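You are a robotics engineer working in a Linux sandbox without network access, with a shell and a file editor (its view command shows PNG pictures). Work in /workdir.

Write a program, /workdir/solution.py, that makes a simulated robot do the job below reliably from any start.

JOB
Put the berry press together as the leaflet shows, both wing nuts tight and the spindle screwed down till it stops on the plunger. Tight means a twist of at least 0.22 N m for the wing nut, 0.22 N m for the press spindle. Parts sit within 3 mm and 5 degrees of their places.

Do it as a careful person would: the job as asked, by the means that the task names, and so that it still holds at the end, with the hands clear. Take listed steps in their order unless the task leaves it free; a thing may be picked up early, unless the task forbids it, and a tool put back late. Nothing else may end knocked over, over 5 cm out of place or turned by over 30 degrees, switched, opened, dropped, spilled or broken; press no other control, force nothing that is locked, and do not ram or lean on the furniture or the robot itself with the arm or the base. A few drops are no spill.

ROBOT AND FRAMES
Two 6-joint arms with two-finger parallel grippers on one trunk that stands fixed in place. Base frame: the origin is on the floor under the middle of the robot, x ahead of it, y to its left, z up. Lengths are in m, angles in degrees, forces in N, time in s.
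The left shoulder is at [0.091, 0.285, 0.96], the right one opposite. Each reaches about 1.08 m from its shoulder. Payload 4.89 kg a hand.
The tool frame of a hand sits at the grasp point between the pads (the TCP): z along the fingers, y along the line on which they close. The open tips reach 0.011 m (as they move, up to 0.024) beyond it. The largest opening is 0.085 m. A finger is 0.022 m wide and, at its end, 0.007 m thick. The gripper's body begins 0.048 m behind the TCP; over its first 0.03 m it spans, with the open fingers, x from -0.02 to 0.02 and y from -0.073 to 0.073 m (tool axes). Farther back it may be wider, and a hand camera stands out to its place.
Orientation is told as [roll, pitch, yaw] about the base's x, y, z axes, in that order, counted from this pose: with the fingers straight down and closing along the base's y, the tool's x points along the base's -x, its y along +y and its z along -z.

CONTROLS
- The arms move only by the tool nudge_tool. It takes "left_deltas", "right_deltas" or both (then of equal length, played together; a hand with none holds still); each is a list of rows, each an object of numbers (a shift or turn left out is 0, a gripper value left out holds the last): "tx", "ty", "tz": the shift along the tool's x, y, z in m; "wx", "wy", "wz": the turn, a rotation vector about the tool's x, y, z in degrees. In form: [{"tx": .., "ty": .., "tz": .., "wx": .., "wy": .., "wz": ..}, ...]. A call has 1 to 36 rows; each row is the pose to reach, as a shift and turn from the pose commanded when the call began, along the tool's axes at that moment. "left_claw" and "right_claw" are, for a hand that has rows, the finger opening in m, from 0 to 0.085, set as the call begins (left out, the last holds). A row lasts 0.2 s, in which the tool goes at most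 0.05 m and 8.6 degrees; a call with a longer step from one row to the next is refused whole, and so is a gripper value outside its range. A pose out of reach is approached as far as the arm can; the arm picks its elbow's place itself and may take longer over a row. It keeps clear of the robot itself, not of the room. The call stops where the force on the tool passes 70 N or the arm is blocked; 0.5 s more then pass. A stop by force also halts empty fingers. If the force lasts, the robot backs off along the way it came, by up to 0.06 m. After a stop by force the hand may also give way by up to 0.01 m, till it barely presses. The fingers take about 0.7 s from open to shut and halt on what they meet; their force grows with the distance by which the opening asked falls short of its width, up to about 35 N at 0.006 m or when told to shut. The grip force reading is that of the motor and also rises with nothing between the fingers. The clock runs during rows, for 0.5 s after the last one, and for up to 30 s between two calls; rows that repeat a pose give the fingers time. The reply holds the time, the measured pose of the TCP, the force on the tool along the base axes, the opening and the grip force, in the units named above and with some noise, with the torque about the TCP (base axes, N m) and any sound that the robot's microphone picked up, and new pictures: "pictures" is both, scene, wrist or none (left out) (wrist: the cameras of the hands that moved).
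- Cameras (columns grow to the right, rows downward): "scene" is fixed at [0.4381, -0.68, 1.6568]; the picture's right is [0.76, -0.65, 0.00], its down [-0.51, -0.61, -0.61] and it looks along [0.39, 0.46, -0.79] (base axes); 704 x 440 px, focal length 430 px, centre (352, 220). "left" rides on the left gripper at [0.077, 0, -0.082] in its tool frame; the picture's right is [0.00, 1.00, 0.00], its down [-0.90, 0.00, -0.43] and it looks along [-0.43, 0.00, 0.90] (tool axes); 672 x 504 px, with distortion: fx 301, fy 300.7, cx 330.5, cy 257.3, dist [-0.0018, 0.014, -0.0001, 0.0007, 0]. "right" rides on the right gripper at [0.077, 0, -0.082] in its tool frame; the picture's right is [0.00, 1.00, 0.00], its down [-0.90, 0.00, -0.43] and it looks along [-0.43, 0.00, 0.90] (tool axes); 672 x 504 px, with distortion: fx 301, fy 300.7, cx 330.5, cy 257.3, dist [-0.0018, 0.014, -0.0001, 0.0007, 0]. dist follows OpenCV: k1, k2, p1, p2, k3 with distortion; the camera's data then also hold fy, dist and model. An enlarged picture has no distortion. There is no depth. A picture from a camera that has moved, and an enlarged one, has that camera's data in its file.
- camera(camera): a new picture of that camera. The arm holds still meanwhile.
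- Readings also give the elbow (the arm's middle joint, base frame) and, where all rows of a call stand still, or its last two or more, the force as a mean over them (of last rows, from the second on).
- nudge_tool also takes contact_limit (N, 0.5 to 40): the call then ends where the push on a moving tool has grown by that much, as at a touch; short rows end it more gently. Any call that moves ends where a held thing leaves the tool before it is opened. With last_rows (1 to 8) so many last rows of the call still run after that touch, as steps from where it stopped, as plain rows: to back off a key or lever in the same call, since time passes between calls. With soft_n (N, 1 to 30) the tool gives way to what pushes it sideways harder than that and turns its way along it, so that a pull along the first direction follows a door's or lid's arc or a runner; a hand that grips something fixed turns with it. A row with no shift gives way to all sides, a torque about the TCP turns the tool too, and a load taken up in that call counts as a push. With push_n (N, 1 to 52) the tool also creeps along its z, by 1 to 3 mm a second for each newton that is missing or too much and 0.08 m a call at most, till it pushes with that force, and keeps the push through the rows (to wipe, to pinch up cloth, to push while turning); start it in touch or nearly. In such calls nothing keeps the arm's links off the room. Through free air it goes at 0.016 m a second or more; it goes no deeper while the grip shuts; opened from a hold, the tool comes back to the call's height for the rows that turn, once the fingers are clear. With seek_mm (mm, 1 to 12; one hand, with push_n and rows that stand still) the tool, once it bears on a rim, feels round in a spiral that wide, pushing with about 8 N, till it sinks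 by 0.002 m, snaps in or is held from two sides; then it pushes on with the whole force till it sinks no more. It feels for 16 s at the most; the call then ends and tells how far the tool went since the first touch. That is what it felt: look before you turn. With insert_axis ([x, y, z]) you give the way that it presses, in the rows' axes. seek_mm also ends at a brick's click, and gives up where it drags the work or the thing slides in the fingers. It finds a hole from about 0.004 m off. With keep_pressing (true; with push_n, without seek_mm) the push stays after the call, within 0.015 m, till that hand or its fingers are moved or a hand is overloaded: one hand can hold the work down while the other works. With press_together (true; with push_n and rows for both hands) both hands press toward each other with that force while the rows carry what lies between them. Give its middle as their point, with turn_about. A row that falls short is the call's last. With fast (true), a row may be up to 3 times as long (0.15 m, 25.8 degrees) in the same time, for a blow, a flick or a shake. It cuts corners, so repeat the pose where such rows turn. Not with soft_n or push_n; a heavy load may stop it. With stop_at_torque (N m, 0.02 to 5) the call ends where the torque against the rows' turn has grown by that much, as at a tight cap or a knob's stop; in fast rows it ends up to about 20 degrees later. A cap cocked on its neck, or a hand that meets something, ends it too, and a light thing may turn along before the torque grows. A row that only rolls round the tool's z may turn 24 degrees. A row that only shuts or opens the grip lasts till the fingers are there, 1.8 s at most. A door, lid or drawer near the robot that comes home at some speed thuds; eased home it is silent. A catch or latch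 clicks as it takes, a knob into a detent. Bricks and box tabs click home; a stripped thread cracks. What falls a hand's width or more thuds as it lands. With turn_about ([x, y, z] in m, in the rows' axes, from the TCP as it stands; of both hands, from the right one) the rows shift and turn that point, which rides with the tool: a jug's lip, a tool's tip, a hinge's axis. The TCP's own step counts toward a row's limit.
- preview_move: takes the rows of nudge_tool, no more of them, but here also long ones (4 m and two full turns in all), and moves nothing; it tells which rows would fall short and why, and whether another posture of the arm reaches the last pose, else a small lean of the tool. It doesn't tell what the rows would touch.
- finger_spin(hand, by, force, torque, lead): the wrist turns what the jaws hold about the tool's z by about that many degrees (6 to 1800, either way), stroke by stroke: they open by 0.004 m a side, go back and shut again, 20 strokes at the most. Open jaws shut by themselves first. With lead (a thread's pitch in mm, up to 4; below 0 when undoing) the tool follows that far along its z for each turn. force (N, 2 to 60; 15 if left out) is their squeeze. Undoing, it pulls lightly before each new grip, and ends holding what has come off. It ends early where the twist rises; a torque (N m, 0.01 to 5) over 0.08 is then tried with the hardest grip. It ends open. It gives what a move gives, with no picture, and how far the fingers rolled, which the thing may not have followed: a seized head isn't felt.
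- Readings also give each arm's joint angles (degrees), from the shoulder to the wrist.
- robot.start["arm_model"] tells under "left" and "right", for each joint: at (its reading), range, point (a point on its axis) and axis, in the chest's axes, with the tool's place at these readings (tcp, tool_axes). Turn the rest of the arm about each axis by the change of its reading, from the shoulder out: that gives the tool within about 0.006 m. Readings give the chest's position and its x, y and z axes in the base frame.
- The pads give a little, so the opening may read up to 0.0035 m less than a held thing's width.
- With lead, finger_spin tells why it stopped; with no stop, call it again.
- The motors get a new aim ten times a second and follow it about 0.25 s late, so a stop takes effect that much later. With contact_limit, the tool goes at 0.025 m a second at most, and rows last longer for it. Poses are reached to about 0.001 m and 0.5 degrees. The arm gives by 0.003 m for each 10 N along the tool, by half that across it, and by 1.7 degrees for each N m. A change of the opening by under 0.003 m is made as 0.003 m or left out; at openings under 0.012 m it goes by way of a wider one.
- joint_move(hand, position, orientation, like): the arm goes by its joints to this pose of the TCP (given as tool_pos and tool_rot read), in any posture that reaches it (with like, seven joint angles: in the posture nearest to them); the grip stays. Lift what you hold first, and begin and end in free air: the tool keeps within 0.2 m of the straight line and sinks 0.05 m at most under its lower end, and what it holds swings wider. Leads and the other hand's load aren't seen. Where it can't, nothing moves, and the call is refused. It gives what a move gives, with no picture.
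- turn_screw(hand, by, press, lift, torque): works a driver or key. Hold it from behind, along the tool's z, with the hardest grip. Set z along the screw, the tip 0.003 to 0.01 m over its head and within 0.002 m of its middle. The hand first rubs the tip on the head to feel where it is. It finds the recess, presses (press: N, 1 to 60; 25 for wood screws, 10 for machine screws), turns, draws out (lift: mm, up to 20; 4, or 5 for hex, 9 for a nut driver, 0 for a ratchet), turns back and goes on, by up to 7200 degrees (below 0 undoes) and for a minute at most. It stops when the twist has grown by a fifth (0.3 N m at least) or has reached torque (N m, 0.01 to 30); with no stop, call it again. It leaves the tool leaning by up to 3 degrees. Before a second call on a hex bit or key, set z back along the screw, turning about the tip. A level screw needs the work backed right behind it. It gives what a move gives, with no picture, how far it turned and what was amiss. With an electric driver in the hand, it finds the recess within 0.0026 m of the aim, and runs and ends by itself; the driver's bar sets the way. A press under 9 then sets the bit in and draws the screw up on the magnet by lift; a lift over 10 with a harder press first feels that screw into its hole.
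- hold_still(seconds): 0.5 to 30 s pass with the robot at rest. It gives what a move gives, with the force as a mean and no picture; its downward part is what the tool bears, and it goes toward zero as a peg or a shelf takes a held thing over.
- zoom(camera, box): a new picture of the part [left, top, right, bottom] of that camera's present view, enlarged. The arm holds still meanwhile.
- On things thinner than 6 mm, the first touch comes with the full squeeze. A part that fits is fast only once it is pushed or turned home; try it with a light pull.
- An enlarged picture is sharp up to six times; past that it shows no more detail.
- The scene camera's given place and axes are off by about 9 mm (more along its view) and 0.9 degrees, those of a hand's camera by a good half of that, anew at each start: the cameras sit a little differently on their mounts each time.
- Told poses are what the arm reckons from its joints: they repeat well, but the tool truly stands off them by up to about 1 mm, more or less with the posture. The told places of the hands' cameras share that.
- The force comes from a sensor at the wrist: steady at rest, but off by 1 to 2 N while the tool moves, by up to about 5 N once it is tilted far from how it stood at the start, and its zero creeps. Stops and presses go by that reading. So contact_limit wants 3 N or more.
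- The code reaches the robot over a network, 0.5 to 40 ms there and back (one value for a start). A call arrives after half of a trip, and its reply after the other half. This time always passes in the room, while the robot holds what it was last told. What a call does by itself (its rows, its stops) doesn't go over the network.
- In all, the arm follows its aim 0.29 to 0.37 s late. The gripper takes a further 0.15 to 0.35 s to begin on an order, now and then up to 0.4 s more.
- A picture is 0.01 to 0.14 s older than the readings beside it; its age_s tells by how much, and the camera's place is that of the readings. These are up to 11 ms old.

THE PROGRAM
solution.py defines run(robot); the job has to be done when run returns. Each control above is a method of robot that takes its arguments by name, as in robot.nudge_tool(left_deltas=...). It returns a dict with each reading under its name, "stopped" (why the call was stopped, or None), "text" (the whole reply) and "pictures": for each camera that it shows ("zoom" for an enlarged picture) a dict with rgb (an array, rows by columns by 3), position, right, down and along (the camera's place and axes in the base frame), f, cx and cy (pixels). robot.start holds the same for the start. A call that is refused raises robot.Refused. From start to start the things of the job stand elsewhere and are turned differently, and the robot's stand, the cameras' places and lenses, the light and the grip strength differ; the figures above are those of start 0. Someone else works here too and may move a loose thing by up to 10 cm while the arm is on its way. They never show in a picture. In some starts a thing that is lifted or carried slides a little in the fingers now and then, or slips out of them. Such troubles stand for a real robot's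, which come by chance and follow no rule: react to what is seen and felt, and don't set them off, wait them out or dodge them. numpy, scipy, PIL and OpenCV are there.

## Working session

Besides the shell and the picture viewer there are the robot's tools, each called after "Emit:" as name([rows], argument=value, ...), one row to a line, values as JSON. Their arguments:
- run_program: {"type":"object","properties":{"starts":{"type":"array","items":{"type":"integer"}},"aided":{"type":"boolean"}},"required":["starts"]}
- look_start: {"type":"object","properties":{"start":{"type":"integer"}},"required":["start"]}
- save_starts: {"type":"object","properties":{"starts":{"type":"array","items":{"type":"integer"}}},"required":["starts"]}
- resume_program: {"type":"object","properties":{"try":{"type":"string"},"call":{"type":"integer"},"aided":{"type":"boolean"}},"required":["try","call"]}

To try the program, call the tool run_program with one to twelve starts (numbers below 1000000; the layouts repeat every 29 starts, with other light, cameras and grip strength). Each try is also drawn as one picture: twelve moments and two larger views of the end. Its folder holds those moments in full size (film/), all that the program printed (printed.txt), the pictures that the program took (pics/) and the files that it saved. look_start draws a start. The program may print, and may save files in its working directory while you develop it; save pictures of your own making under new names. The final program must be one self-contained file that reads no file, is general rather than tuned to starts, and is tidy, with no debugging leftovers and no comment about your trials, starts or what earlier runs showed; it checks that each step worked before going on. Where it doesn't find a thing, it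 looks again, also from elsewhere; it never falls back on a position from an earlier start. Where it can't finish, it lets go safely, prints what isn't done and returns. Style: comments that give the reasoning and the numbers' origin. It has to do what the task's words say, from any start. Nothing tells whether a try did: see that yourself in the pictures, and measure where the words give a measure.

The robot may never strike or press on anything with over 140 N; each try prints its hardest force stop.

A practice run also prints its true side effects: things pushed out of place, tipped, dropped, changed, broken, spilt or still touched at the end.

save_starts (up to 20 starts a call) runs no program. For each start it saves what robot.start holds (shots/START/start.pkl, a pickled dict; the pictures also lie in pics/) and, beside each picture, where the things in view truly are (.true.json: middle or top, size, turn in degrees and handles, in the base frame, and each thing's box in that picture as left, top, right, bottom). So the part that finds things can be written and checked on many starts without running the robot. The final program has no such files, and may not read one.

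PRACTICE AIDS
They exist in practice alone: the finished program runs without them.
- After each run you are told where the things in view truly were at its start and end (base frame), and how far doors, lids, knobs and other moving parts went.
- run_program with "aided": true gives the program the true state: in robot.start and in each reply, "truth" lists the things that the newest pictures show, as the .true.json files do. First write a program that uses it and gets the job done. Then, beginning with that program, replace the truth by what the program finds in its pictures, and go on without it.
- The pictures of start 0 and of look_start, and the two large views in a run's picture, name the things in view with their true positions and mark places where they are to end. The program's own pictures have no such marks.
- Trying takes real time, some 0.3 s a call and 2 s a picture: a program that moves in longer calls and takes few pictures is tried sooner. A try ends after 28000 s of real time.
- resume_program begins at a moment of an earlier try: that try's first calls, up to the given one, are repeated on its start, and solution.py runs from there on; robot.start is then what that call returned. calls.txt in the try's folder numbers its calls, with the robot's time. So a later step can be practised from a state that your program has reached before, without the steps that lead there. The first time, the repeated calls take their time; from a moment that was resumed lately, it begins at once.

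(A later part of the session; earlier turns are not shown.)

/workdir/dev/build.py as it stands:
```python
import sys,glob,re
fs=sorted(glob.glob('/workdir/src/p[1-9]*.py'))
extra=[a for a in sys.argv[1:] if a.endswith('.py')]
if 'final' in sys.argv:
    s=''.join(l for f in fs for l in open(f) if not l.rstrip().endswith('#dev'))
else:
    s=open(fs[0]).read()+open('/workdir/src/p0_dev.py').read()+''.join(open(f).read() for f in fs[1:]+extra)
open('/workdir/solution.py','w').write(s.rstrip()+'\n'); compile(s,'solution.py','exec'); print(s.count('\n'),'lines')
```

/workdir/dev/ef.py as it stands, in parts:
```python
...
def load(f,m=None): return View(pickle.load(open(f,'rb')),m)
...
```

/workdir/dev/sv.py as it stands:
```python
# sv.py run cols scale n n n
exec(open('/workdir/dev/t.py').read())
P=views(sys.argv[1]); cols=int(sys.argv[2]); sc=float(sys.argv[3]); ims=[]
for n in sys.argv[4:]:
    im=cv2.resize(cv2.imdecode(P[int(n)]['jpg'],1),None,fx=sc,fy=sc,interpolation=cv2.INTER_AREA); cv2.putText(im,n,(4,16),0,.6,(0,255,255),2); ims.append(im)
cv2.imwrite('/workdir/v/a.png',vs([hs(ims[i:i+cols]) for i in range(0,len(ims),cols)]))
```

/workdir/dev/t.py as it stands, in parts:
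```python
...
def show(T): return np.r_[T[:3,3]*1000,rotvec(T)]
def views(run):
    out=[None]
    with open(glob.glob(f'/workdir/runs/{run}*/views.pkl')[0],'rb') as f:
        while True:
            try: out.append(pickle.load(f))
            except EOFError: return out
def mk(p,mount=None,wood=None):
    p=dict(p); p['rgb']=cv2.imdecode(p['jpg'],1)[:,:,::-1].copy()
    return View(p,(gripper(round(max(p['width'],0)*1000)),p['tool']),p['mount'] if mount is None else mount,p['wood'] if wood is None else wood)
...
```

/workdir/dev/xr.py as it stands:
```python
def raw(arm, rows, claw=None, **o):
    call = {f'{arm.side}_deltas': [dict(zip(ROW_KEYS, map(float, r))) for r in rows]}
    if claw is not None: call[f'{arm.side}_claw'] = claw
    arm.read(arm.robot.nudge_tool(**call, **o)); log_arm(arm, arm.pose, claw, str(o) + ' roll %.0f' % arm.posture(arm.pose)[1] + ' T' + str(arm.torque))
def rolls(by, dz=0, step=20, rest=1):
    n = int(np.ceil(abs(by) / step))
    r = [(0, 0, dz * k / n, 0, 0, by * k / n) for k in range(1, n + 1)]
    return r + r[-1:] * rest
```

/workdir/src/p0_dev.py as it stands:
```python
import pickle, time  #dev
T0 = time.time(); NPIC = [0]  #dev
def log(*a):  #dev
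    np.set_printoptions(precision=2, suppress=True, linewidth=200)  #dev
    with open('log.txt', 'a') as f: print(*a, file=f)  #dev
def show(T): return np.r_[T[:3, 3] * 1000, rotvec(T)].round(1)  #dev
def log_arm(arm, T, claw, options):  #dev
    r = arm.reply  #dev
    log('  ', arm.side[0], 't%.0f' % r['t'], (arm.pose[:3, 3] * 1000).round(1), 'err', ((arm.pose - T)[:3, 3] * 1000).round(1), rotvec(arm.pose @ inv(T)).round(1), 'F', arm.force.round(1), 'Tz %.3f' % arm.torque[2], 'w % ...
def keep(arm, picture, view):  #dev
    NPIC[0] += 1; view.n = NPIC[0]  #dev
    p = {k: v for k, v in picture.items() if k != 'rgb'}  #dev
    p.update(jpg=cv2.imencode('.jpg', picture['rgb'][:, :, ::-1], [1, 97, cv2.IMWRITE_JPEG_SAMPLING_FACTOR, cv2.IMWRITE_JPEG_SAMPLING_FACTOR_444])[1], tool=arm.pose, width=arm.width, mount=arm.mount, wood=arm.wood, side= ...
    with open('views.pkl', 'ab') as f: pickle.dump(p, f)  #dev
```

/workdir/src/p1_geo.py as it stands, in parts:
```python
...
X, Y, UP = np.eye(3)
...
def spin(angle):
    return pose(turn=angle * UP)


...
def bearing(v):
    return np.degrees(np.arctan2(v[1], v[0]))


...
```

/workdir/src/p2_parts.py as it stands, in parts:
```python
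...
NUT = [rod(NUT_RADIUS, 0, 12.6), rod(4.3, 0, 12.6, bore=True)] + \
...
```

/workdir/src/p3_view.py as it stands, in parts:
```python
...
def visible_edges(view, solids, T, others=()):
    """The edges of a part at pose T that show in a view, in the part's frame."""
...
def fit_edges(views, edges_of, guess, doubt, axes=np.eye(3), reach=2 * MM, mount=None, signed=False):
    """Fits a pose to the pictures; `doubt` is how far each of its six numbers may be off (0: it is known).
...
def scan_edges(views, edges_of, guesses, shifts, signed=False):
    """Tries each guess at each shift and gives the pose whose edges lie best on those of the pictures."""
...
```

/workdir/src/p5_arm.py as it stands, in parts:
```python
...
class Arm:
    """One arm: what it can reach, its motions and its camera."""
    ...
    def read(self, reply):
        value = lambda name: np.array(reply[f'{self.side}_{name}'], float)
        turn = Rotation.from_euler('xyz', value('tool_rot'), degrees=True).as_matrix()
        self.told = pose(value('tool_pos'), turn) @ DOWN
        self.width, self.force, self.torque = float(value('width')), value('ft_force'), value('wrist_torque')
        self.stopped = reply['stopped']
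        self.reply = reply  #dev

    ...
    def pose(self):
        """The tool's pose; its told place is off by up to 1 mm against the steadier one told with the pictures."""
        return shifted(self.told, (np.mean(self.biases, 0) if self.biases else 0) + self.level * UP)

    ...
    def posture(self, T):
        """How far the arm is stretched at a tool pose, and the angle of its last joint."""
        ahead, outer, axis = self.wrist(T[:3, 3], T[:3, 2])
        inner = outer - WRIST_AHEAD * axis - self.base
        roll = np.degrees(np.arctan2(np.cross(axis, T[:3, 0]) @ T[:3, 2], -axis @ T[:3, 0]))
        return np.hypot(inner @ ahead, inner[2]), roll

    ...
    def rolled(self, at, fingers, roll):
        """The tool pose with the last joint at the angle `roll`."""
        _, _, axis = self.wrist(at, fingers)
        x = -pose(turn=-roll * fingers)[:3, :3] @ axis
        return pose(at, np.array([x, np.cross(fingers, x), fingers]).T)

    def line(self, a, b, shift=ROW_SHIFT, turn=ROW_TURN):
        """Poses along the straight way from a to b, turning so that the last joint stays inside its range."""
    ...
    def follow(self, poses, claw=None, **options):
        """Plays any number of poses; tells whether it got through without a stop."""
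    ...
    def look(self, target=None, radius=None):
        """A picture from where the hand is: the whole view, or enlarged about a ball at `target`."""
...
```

```bash
cd /workdir; grep -v "c56" runs/016_start22/log.txt | grep -v "^left\|^chest" | cut -c1-200 | sed 's/err \[0. 0. 0.\] \[0. 0. 0.\]//'; python dev/sv.py 016 3 0.7 2 3 4
```

```text
   r t318 [705.  -82.6 967.9]  F [ 2.3 -2.2  0.1] Tz -0.010 w 43.7 c0 {} roll 20 T[ 0.01  0.02 -0.01]  
   r t323 [705.6 -82.4 967.1]  F [ 5.  -0.1 -0.1] Tz 0.010 w 43.7  {'stop_at_torque': 0.1} roll -160 T[ 0.02 -0.01  0.01]  
   r t333 [704.7 -83.1 967.3]  F [ 1.7 -1.7  0.1] Tz -0.030 w 43.7 c0 {} roll 20 T[-0.07 -0.05 -0.03]  
   r t339 [706.3 -81.9 966.7]  F [7.4 3.1 0.4] Tz 0.010 w 43.7  {'stop_at_torque': 0.1} roll -160 T[-0.22 -0.19  0.01]  
   r t349 [705.5 -82.4 967.1]  F [ 1.6 -2.3  2.1] Tz -0.010 w 43.7 c0 {} roll 20 T[ 0.02 -0.01 -0.01]  
   r t354 [705.4 -82.3 966.6]  F [ 4.7 -0.6  2. ] Tz 0.010 w 43.7  {'stop_at_torque': 0.1} roll -160 T[-0.05 -0.04  0.01]  
   r t364 [704.8 -82.9 965.7]  F [ 2.1 -2.5  0.1] Tz -0.010 w 43.7 c0 {} roll 20 T[ 0.05  0.   -0.01]  
   r t370 [706.  -81.9 964.7]  F [ 5.2  1.  -0.2] Tz 0.010 w 43.7  {'stop_at_torque': 0.1} roll -161 T[-0.02 -0.01  0.01]  
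   r t379 [705.2 -82.5 965.7]  F [ 2.1 -2.1  0.3] Tz -0.020 w 43.7 c0 {} roll 20 T[-0.01  0.   -0.02]  
   r t386 [705.7 -82.4 964.9]  F [ 5.2 -0.1 -0.1] Tz 0.010 w 43.7  {'stop_at_torque': 0.1} roll -160 T[-0.04  0.01  0.01]  
   r t395 [704.8 -82.7 965.1]  F [ 1.8 -2.4  0. ] Tz -0.010 w 43.7 c0 {} roll 20 T[ 0.04 -0.06 -0.01]  
   r t400 [705.9 -81.8 964.3]  F [ 8.   0.9 -0.1] Tz 0.000 w 43.7  {'stop_at_torque': 0.1} roll -160 T[ 0.01 -0.06  0.  ]  
   r t410 [704.7 -83.  963.8]  F [ 2.  -2.  -0.5] Tz -0.030 w 43.7 c0 {} roll 20 T[-0.03 -0.02 -0.03]  
   r t416 [706.3 -82.  963.3]  F [8.1 2.  0. ] Tz 0.020 w 43.7  {'stop_at_torque': 0.1} roll -160 T[ 0.04 -0.03  0.02]  
   r t426 [704.7 -83.  963.5]  F [ 2.  -2.4  0. ] Tz -0.020 w 43.7 c0 {} roll 20 T[ 0.03  0.   -0.02]  
   r t431 [706.1 -81.9 962.9]  F [7.6 2.8 0.4] Tz 0.010 w 43.7  {'stop_at_torque': 0.1} roll -160 T[-0.17 -0.22  0.01]  
   r t441 [704.9 -82.9 962.7]  F [ 2.2 -2.3  0. ] Tz -0.040 w 43.7 c0 {} roll 20 T[ 0.01  0.   -0.04]  
   r t448 [705.7 -82.  962. ]  F [ 4.9  0.6 -0.4] Tz 0.030 w 43.7  {'stop_at_torque': 0.1} roll -160 T[0.01 0.   0.03]  
   r t458 [704.2 -83.1 962.3]  F [ 1.9 -2.2 -0.3] Tz -0.030 w 43.7 c0 {} roll 20 T[-0.02 -0.06 -0.03]  
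   r t466 [706.3 -81.7 961.6]  F [ 6.9  2.7 -0.1] Tz 0.030 w 43.7  {'stop_at_torque': 0.1} roll -160 T[ 0.06 -0.16  0.03]  
   r t476 [704.8 -82.7 961.6]  F [ 1.8 -2.2 -0.1] Tz -0.030 w 43.7 c0 {} roll 20 T[-0.19 -0.2  -0.03]  
   r t477 [704.7 -82.3 961.4]  F [-0.5 -2.7  1.3] Tz -0.160 w 43.7  {'stop_at_torque': 0.1} roll -19 T[ 0.34 -0.01 -0.16] stopped in row 5 (right hand): the torque grew by the
t: 477.3
right_tool_pos: [0.704, -0.0812, 0.9615]
right_tool_rot: [-0.4, 0.1, -1.8]
right_ft_force: [-0.5, -2.7, 1.3]
right_wrist_torque: [0.34, -0.01, -0.16]
right_width: 0.0437
right_gripper_force: 40.9
right_joint angles: [17.2, 34.3, 0.0, 71.6, 105.7, 90.3, 19.0]
right_elbow: [0.286, -0.3421, 1.311]
right joints allow a turn about the tool's z of: [150.0, -190.0]
stopped in row 5 (right hand): the torque grew by the amount asked; the commanded pose is now the measured one
   r t479 [704.5 -82.5 961.4]  F [-0.7 -2.   1. ] Tz -0.100 w 43.7  {} roll -22 T[ 0.18 -0.01 -0.1 ]  
   r t480 [704.5 -82.5 961.3]  F [0.9 2.1 0. ] Tz 0.160 w 43.7  {} roll -25 T[-0.43 -0.01  0.16]  
   r t481 [704.6 -82.4 961.1]  F [-0.8 -1.2  1.4] Tz 0.080 w 43.7  {} roll -27 T[-0.13  0.03  0.08]  
   r t483 [704.6 -82.4 961.3]  F [-1.  -1.5 -0.1] Tz -0.130 w 43.7  {} roll -31 T[ 0.33 -0.01 -0.13]  
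   r t484 [704.6 -82.4 961.3]  F [-1.1 -0.7 -0.1] Tz 0.160 w 43.7  {} roll -33 T[ 0.5  -0.18  0.16]  
   r t486 [704.6 -82.4 961.4]  F [-0.8 -0.1 -0.3] Tz 0.160 w 43.7  {} roll -36 T[-0.45  0.14  0.16]  
   r t487 [704.7 -82.4 961.5]  F [ 0.7  0.6 -0.1] Tz 0.430 w 43.7  {} roll -39 T[ 0.23 -0.12  0.43]  
   r t488 [704.7 -82.4 961.6]  F [-1.2  0.  -0.1] Tz 0.400 w 43.7  {} roll -42 T[ 0.23 -0.22  0.4 ]  
   r t490 [704.7 -82.3 961.7]  F [-0.8  0.  -0.6] Tz 0.400 w 43.9  {} roll -45 T[-0.39  0.17  0.4 ]  
   r t491 [704.9 -82.5 961.7]  F [-1.6 -1.  -0.1] Tz 0.360 w 43.9  {} roll -48 T[ 0.28 -0.21  0.36]  
   r t492 [704.9 -82.5 961.8]  F [-0.6 -0.4 -0.5] Tz 0.280 w 43.9  {} roll -51 T[-0.24  0.16  0.28]  
   r t493 [705.  -82.5 961.9]  F [ 1.1  0.3 -0.2] Tz 0.360 w 43.9  {} roll -54 T[-0.06  0.03  0.36]  
   r t494 [704.9 -82.5 962. ]  F [ 0.8  0.5 -0.4] Tz 0.180 w 43.7  {} roll -57 T[-0.27  0.13  0.18]  
   r t497 [705.  -82.5 962. ]  F [ 0.3  0.  -0.4] Tz 0.010 w 43.2  {} roll -60 T[ 0.27 -0.16  0.01]  
   r t498 [704.9 -82.5 961.9]  F [0.1 0.1 2.5] Tz 0.040 w 42.9  {} roll -64 T[-0.01 -0.01  0.04]  
   r t499 [704.9 -82.4 961.9]  F [-0.4  0.1 -0.1] Tz -0.080 w 42.1  {} roll -67 T[ 0.14 -0.11 -0.08]  
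   r t501 [705.  -82.4 962. ]  F [1.3 1.  0. ] Tz -0.170 w 41.1  {} roll -70 T[-0.08 -0.04 -0.17]  
   r t502 [705.  -82.4 962. ]  F [ 0.4  0.3 -0.3] Tz -0.190 w 40.3  {} roll -73 T[-0.03 -0.03 -0.19]  
   r t504 [705.1 -82.5 962. ]  F [0.7 0.7 0.1] Tz -0.380 w 39.3  {} roll -76 T[-0.21  0.09 -0.38]  
```

```bash
cd /workdir; cat > dev/u1.py <<'E'
exec(open('/workdir/dev/t.py').read())
P=views(sys.argv[1]); mount=np.array([1.1e-3,-5.08e-3,-3.84e-3,-.01,.13,-.2])
pan=pickle.load(open('runs/013_start22/things.pkl','rb'))['pan']
for n in map(int,sys.argv[2:]):
  v=mk(P[n],mount,np.array([.3,.6]))
  g=pan@pose([.097,0,.2])
  e=lambda v,T:visible_edges(v,NUT,T)
  T=scan_edges([v],e,[g@spin(a) for a in range(0,180,4)],np.array([[0,0,z*.0005] for z in range(-20,16)]))
  T,q,_=fit_edges([v],e,T,[.0003,.0003,.002,1,1,3]); print(n,show(T),round(q,2),'tool y bearing %.1f'%(bearing(P[n]['tool'][:3,1])%180),'nut %.1f'%(bearing(T[:3,0])%180))
E
python dev/u1.py 015 3 4 5; python dev/u1.py 016 2 3 4; grep -n "" runs/016_start22/calls.txt | sed -n '225,238p'; cat runs/016_start22/printed.txt
```

```text
3 [704.68 -82.4  941.08   0.62  -0.56 -92.67] 0.81 tool y bearing 87.3 nut 87.3
4 [704.86 -82.58 940.04   0.16  -0.73 126.93] 0.78 tool y bearing 127.2 nut 126.9
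5 [704.85 -82.58 940.1    0.15  -0.7  127.01] 0.8 tool y bearing 127.2 nut 127.0
2 [704.6  -82.37 934.09  -0.59   0.48 -93.23] 0.79 tool y bearing 88.2 nut 86.8
3 [ 704.73  -82.21  933.85    0.06    0.99 -115.12] 0.79 tool y bearing 30.7 nut 64.9
4 [ 704.72  -82.21  934.11   -0.09    0.91 -115.11] 0.79 tool y bearing 31.2 nut 64.9
225:225 458.3 s nudge_tool
226:226 465.7 s nudge_tool
227:227 467.4 s nudge_tool
228:228 472.3 s nudge_tool
229:229 473.5 s nudge_tool
230:230 475.6 s nudge_tool
231:231 477.3 s nudge_tool
232:232 477.3 s zoom
233:233 478.6 s nudge_tool
234:234 479.9 s nudge_tool
235:235 481.1 s nudge_tool
236:236 483.2 s nudge_tool
237:237 484.5 s nudge_tool
238:238 485.8 s nudge_tool
```

View /workdir/v/a.png

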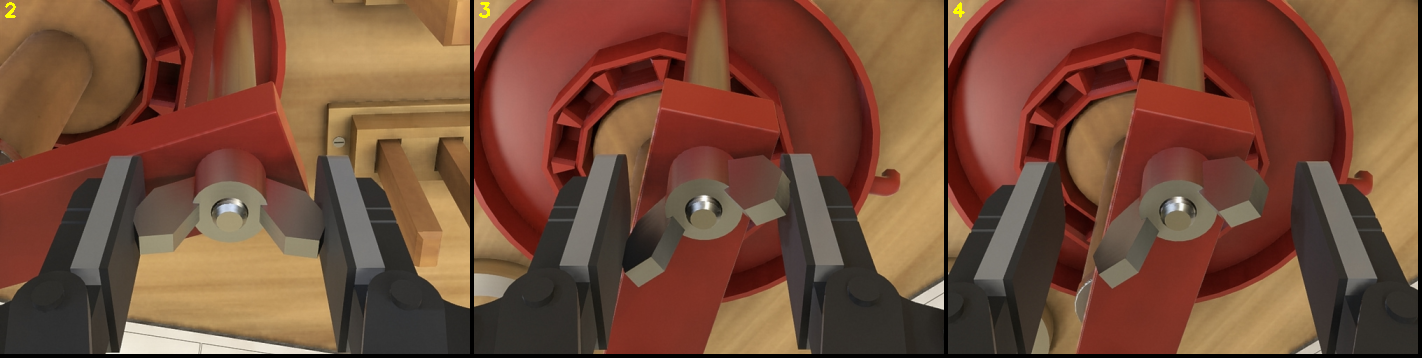

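```bash
cd /workdir; cat >> dev/xr.py <<'E'
def fs(R, **o):
    r = R.robot.finger_spin(hand=R.side, **o); R.read(r); log_arm(R, R.pose, None, str(o) + ' roll %.0f' % R.posture(R.pose)[1])
    log([l for l in r['text'].split('\n') if not l.startswith(('left', 'right_', 'chest', 't:'))], [k for k in r if not k.startswith(('left', 'right_'))])
def peek(R): return R.look(R.pose[:3,3] - .02*UP, .04)
E
cat > dev/x3.py <<'E'
def run(robot):
    R = Arm(robot, 'right'); R.look(); peek(R)
    fs(R, by=360, lead=1.25, torque=.33, force=15); peek(R)
    fs(R, by=360, lead=1.25, torque=.33, force=15); peek(R)
    fs(R, by=360, lead=1.25, torque=.33, force=15); peek(R)
E
python dev/build.py dev/xr.py dev/x3.py
```

```text
1210 lines
```

Emit:
resume_program(try="016_start22", call=222)

```text
start 22: the program ran to its end; ended at 516 s after 8 calls; force stops 0; side effects: none; picture: runs/017_start22/film.png
truly, at the start (base frame, m): press pan middle [0.748, -0.17, 0.846], turned 107.0 degrees; oak stave middle [0.7, 0.2, 0.798], turned -90.0 degrees; oak stave middle [0.7, 0.162, 0.798], turned -90.0 degrees; oak stave middle [0.7, 0.124, 0.798], turned -90.0 degrees; oak stave middle [0.7, 0.086, 0.798], turned -90.0 degrees; oak stave middle [0.7, 0.048, 0.798], turned -90.0 degrees; oak stave middle [0.7, 0.01, 0.798], turned -90.0 degrees; oak stave middle [0.82, 0.2, 0.798], turned -90.0 degrees; oak stave middle [0.82, 0.162, 0.798], turned -90.0 degrees; oak stave middle [0.82, 0.124, 0.798], turned -90.0 degrees; oak stave middle [0.82, 0.086, 0.798], turned -90.0 degrees; oak stave middle [0.82, 0.048, 0.798], turned -90.0 degrees; oak stave middle [0.82, 0.01, 0.798], turned -90.0 degrees; wooden plunger middle [0.723, -0.658, 0.798], turned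 34.0 degrees; top hoop middle [0.706, -0.424, 0.747], turned -97.0 degrees; crossbar middle [0.838, -0.523, 0.753], turned -101.0 degrees
truly, at the end (base frame, m): press pan middle [0.748, -0.17, 0.846], turned 107.0 degrees; oak stave middle [0.7, 0.2, 0.798], turned -90.0 degrees; oak stave middle [0.7, 0.162, 0.798], turned -90.0 degrees; oak stave middle [0.7, 0.124, 0.798], turned -90.0 degrees; oak stave middle [0.7, 0.086, 0.798], turned -90.0 degrees; oak stave middle [0.7, 0.048, 0.798], turned -90.0 degrees; oak stave middle [0.7, 0.01, 0.798], turned -90.0 degrees; oak stave middle [0.82, 0.2, 0.798], turned -90.0 degrees; oak stave middle [0.82, 0.162, 0.798], turned -90.0 degrees; oak stave middle [0.82, 0.124, 0.798], turned -90.0 degrees; oak stave middle [0.82, 0.086, 0.798], turned -90.0 degrees; oak stave middle [0.82, 0.048, 0.798], turned -90.0 degrees; oak stave middle [0.82, 0.01, 0.798], turned -90.0 degrees; wooden plunger middle [0.735, -0.174, 0.838], turned 142.0 degrees; top hoop middle [0.706, -0.424, 0.747], turned -97.0 degrees; crossbar middle [0.734, -0.174, 0.933], turned -73.0 degrees
```

```bash
cd /workdir; cut -c1-700 runs/017_start22/log.txt; python dev/u1.py 017 2 3 4 5; python dev/sv.py 017 4 0.5 2 3 4 5
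```

```text
   r t492 [705.1 -82.3 959.8] err [0. 0. 0.] [0. 0. 0.] F [0.1 0.3 0.3] Tz 0.160 w 17.2  {'by': 360, 'lead': 1.25, 'torque': 0.33, 'force': 15} roll 24 the grip shut on nothing 
['fingers rolled: 217.0', 'strokes: 3', 'stopped: the grip shut on nothing'] ['stopped', 'text', 't', 'chest position', 'chest axes', 'fingers rolled', 'strokes', 'pictures']
   r t504 [705.  -82.3 959.8] err [0. 0. 0.] [0. 0. 0.] F [-0.3  0.1 -0.2] Tz -0.040 w 25.5  {'by': 360, 'lead': 1.25, 'torque': 0.33, 'force': 15} roll 20 the twist at the wrist rose to the torque asked for 
['fingers rolled: 0.0', 'strokes: 2', 'stopped: the twist at the wrist rose to the torque asked for'] ['stopped', 'text', 't', 'chest position', 'chest axes', 'fingers rolled', 'strokes', 'pictures']
   r t516 [705.2 -82.2 959.8] err [0. 0. 0.] [0. 0. 0.] F [ 0.   0.2 -0.2] Tz -0.020 w 26.0  {'by': 360, 'lead': 1.25, 'torque': 0.33, 'force': 15} roll 17 the twist at the wrist rose to the torque asked for 
['fingers rolled: 0.0', 'strokes: 2', 'stopped: the twist at the wrist rose to the torque asked for'] ['stopped', 'text', 't', 'chest position', 'chest axes', 'fingers rolled', 'strokes', 'pictures']
2 [704.76 -82.38 934.36  -0.36  -0.93 125.6 ] 0.82 tool y bearing 126.7 nut 125.6
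3 [ 704.46  -82.44  934.32   -0.16   -0.11 -112.54] 0.82 tool y bearing 130.9 nut 67.5
4 [ 704.51  -82.5   934.28   -0.28    0.07 -118.58] 0.91 tool y bearing 127.2 nut 61.4
5 [ 704.58  -82.5   934.56   -0.44    0.05 -121.39] 0.88 tool y bearing 123.6 nut 58.6
```

View /workdir/v/a.png

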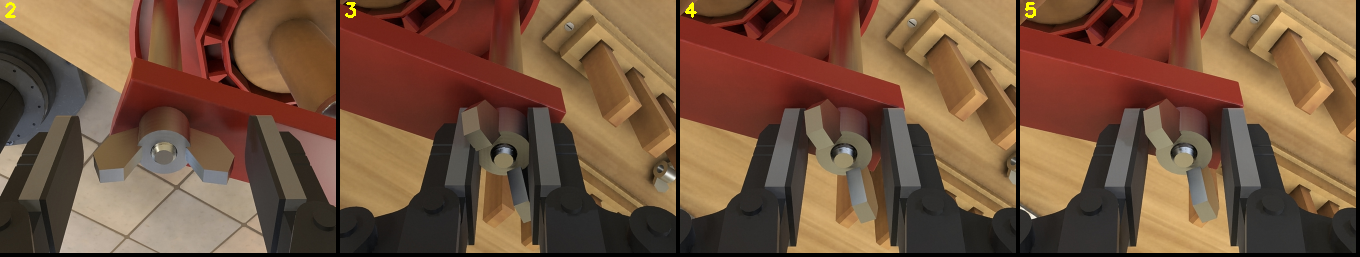

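```bash
cd /workdir; cat > dev/x3.py <<'E'
def run(robot):
    R = Arm(robot, 'right'); R.look(); ax = np.array([.7046,-.0823,.9340+.0239+.003])
    r0 = R.posture(R.pose)[1] + 270
    R.follow(R.line(R.pose, R.rolled(ax, -UP, r0), turn=8), .056)
    raw(R, [(0,0,0,0,0,0)], 0); peek(R)
    raw(R, rolls(260, .0009, 10), stop_at_torque=.1); peek(R)
    for k in range(26):
        raw(R, rolls(2.5, rest=1))
        if k % 4 == 3: peek(R)
        if 'crack' in R.reply['text']: log(R.reply['text']); break
    peek(R)
    raw(R, [(0,0,0,0,0,0)], .056)
    peek(R)
E
python dev/build.py dev/xr.py dev/x3.py
```

```text
1218 lines
```

Emit:
resume_program(try="016_start22", call=222)

```text
start 22: the program ran to its end; ended at 495 s after 42 calls; force stops 0; side effects: none; picture: runs/018_start22/film.png
truly, at the start (base frame, m): press pan middle [0.748, -0.17, 0.846], turned 107.0 degrees; oak stave middle [0.7, 0.2, 0.798], turned -90.0 degrees; oak stave middle [0.7, 0.162, 0.798], turned -90.0 degrees; oak stave middle [0.7, 0.124, 0.798], turned -90.0 degrees; oak stave middle [0.7, 0.086, 0.798], turned -90.0 degrees; oak stave middle [0.7, 0.048, 0.798], turned -90.0 degrees; oak stave middle [0.7, 0.01, 0.798], turned -90.0 degrees; oak stave middle [0.82, 0.2, 0.798], turned -90.0 degrees; oak stave middle [0.82, 0.162, 0.798], turned -90.0 degrees; oak stave middle [0.82, 0.124, 0.798], turned -90.0 degrees; oak stave middle [0.82, 0.086, 0.798], turned -90.0 degrees; oak stave middle [0.82, 0.048, 0.798], turned -90.0 degrees; oak stave middle [0.82, 0.01, 0.798], turned -90.0 degrees; wooden plunger middle [0.723, -0.658, 0.798], turned 34.0 degrees; top hoop middle [0.706, -0.424, 0.747], turned -97.0 degrees; crossbar middle [0.838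, -0.523, 0.753], turned -101.0 degrees
truly, at the end (base frame, m): press pan middle [0.748, -0.17, 0.846], turned 107.0 degrees; oak stave middle [0.7, 0.2, 0.798], turned -90.0 degrees; oak stave middle [0.7, 0.162, 0.798], turned -90.0 degrees; oak stave middle [0.7, 0.124, 0.798], turned -90.0 degrees; oak stave middle [0.7, 0.086, 0.798], turned -90.0 degrees; oak stave middle [0.7, 0.048, 0.798], turned -90.0 degrees; oak stave middle [0.7, 0.01, 0.798], turned -90.0 degrees; oak stave middle [0.82, 0.2, 0.798], turned -90.0 degrees; oak stave middle [0.82, 0.162, 0.798], turned -90.0 degrees; oak stave middle [0.82, 0.124, 0.798], turned -90.0 degrees; oak stave middle [0.82, 0.086, 0.798], turned -90.0 degrees; oak stave middle [0.82, 0.048, 0.798], turned -90.0 degrees; oak stave middle [0.82, 0.01, 0.798], turned -90.0 degrees; wooden plunger middle [0.735, -0.174, 0.838], turned 142.0 degrees; top hoop middle [0.706, -0.424, 0.747], turned -97.0 degrees; crossbar middle [0.734, -0.174, 0.933], turned -73.0 degrees
```

```bash
cd /workdir; cut -c1-200 runs/018_start22/log.txt | sed 's/err \[0. 0. 0.\] \[0. 0. 0.\]//'; python dev/u1.py 018 2 3 4 5 6 7 8 9 10 11
```

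```text
   r t455 [703.5 -82.4 961. ] err [-1.5 -0.2 -0.4] [-0.1  0.   0.3] F [ 0.4  0.4 -0.2] Tz -0.030 w 55.9 c56   
   r t459 [704.5 -82.4 960.7] err [-0.1 -0.1 -0.2] [-0.1  0.1  0. ] F [-0.2 -0.2 -0.6] Tz -0.020 w 55.9 c56   
   r t460 [704.6 -82.3 960.7]  F [ 0.5  0.3 -0.1] Tz -0.020 w 17.9 c0 {} roll 110 T[-0.01 -0.04 -0.02]  
   r t465 [704.9 -82.2 960.2]  F [0.8 1.7 0.4] Tz -0.120 w 17.9  {'stop_at_torque': 0.1} roll -111 T[-0.03 -0.01 -0.12] stopped in row 24 (right hand): the torque grew by the 
   r t466 [705.1 -82.3 960.1]  F [ 0.5  0.4 -0.1] Tz 0.090 w 17.9  {} roll -113 T[-0.02 -0.1   0.09]  
   r t468 [705.1 -82.3 960.1]  F [ 0.1 -0.1  0.5] Tz 0.120 w 17.9  {} roll -115 T[0.01 0.03 0.12]  
   r t469 [705.1 -82.3 960.1]  F [-0.2 -0.1  0.4] Tz 0.130 w 17.9  {} roll -118 T[-0.02  0.01  0.13]  
   r t470 [705.1 -82.3 960.1]  F [ 0.  -0.3  0. ] Tz 0.050 w 17.7  {} roll -120 T[ 0.05 -0.14  0.05]  
   r t471 [705.  -82.2 960.1]  F [ 0.5  0.1 -0.1] Tz 0.020 w 17.7  {} roll -123 T[-0.01 -0.07  0.02]  
   r t472 [705.  -82.2 960.1]  F [-0.1 -0.4  0.1] Tz 0.000 w 17.7  {} roll -125 T[ 0.04 -0.11  0.  ]  
   r t473 [705.1 -82.3 960.1]  F [-0.6  0.2  0.2] Tz 0.000 w 17.2  {} roll -128 T[-0.05 -0.08  0.  ]  
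   r t474 [705.1 -82.3 960.1]  F [0.6 0.2 0.1] Tz -0.070 w 17.2  {} roll -131 T[ 0.   -0.07 -0.07]  
   r t475 [705.1 -82.3 960.1]  F [-0.6 -0.2  0.2] Tz 0.030 w 16.9  {} roll -133 T[-0.04 -0.12  0.03]  
   r t476 [705.1 -82.3 960.1]  F [-0.1  0.2 -0.3] Tz 0.160 w 16.9  {} roll -135 T[-0.09 -0.09  0.16]  
   r t477 [705.1 -82.3 960.1]  F [-0.2  0.3  0.1] Tz 0.160 w 16.4  {} roll -138 T[-0.08  0.    0.16]  
   r t478 [705.1 -82.3 960.1]  F [ 0.6 -0.4 -0.1] Tz 0.160 w 16.9  {} roll -140 T[0.06 0.07 0.16]  
   r t479 [705.3 -82.3 960.1]  F [-0.3 -0.2  0.4] Tz 0.140 w 16.9  {} roll -143 T[ 0.1  -0.05  0.14]  
   r t480 [705.3 -82.3 960.1]  F [-0.2  0.  -0.4] Tz 0.300 w 16.9  {} roll -145 T[-0.06 -0.1   0.3 ]  
   r t481 [705.2 -82.3 960.1]  F [ 0.3 -0.4  0.2] Tz 0.300 w 16.9  {} roll -147 T[-0.11  0.    0.3 ]  
   r t482 [705.2 -82.4 960.1]  F [ 0.   0.1 -0.2] Tz 0.400 w 16.9  {} roll -150 T[-0.15 -0.05  0.4 ]  
   r t484 [705.1 -82.4 960.1]  F [ 0.2 -0.8  0.2] Tz 0.330 w 16.9  {} roll -152 T[0.08 0.04 0.33]  
   r t485 [705.1 -82.4 960.1]  F [ 0.   0.3 -0.1] Tz 0.490 w 16.9  {} roll -155 T[ 0.02 -0.05  0.49]  
   r t486 [705.1 -82.4 960.1]  F [-0.5 -0.7  0.1] Tz 0.340 w 17.2  {} roll -157 T[ 0.22 -0.07  0.34]  
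   r t487 [705.1 -82.4 960.1]  F [-0.5 -0.3  0. ] Tz 0.600 w 17.2  {} roll -160 T[ 0.16 -0.06  0.6 ]  
   r t488 [705.1 -82.5 960.1]  F [0.4 0.7 0.5] Tz 0.660 w 17.2  {} roll -162 T[-0.11 -0.03  0.66]  
   r t489 [705.1 -82.5 960.1]  F [ 0.2 -0.1  0. ] Tz 0.590 w 17.2  {} roll -165 T[-0.25  0.13  0.59]  
   r t490 [705.1 -82.5 960.1]  F [ 0.2 -0.5 -0.2] Tz 0.680 w 17.2  {} roll -167 T[ 0.33 -0.13  0.68]  
   r t491 [705.1 -82.5 960.1]  F [ 0.4 -0.4 -0.2] Tz 0.710 w 17.7  {} roll -169 T[ 0.4  -0.19  0.71]  
   r t492 [705.1 -82.5 960.1]  F [-1.2 -1.3  1.7] Tz 0.560 w 17.7  {} roll -172 T[0.04 0.07 0.56]  
   r t493 [705.1 -82.5 960.1]  F [0.9 3.6 0.6] Tz 0.680 w 17.7  {} roll -174 T[-0.34  0.2   0.68]  
   r t496 [705.1 -82.5 960. ]  F [ 0.1 -0.1 -0.2] Tz -0.030 w 56.4 c56 {} roll -175 T[ 0.02 -0.02 -0.03]  
2 [ 704.79  -82.39  935.09   -0.21   -0.25 -147.22] 0.43 tool y bearing 36.6 nut 32.8
3 [704.81 -82.24 934.27  -0.4    0.7  -90.79] 0.76 tool y bearing 175.9 nut 89.2
4 [704.8  -82.22 933.8   -0.2    0.06 -95.54] 0.8 tool y bearing 166.6 nut 84.5
5 [704.96 -82.24 933.98  -0.07   0.18 -95.53] 0.82 tool y bearing 156.1 nut 84.5
6 [ 705.    -82.32  934.08    0.14    0.46 -100.04] 0.81 tool y bearing 146.6 nut 80.0
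7 [ 704.73  -82.19  934.22    0.3     0.04 -107.43] 0.81 tool y bearing 136.9 nut 72.6
8 [ 705.    -82.41  933.81   -0.11    0.29 -115.64] 0.76 tool y bearing 127.4 nut 64.4
9 [ 704.97  -82.43  933.94    0.04    0.13 -123.38] 0.79 tool y bearing 117.5 nut 56.6
10 [ 704.92  -82.45  934.11    0.3     0.18 -127.09] 0.76 tool y bearing 113.2 nut 52.9
11 [ 704.85  -82.26  934.21    0.33   -0.09 -127.26] 0.83 tool y bearing 111.6 nut 52.7
```

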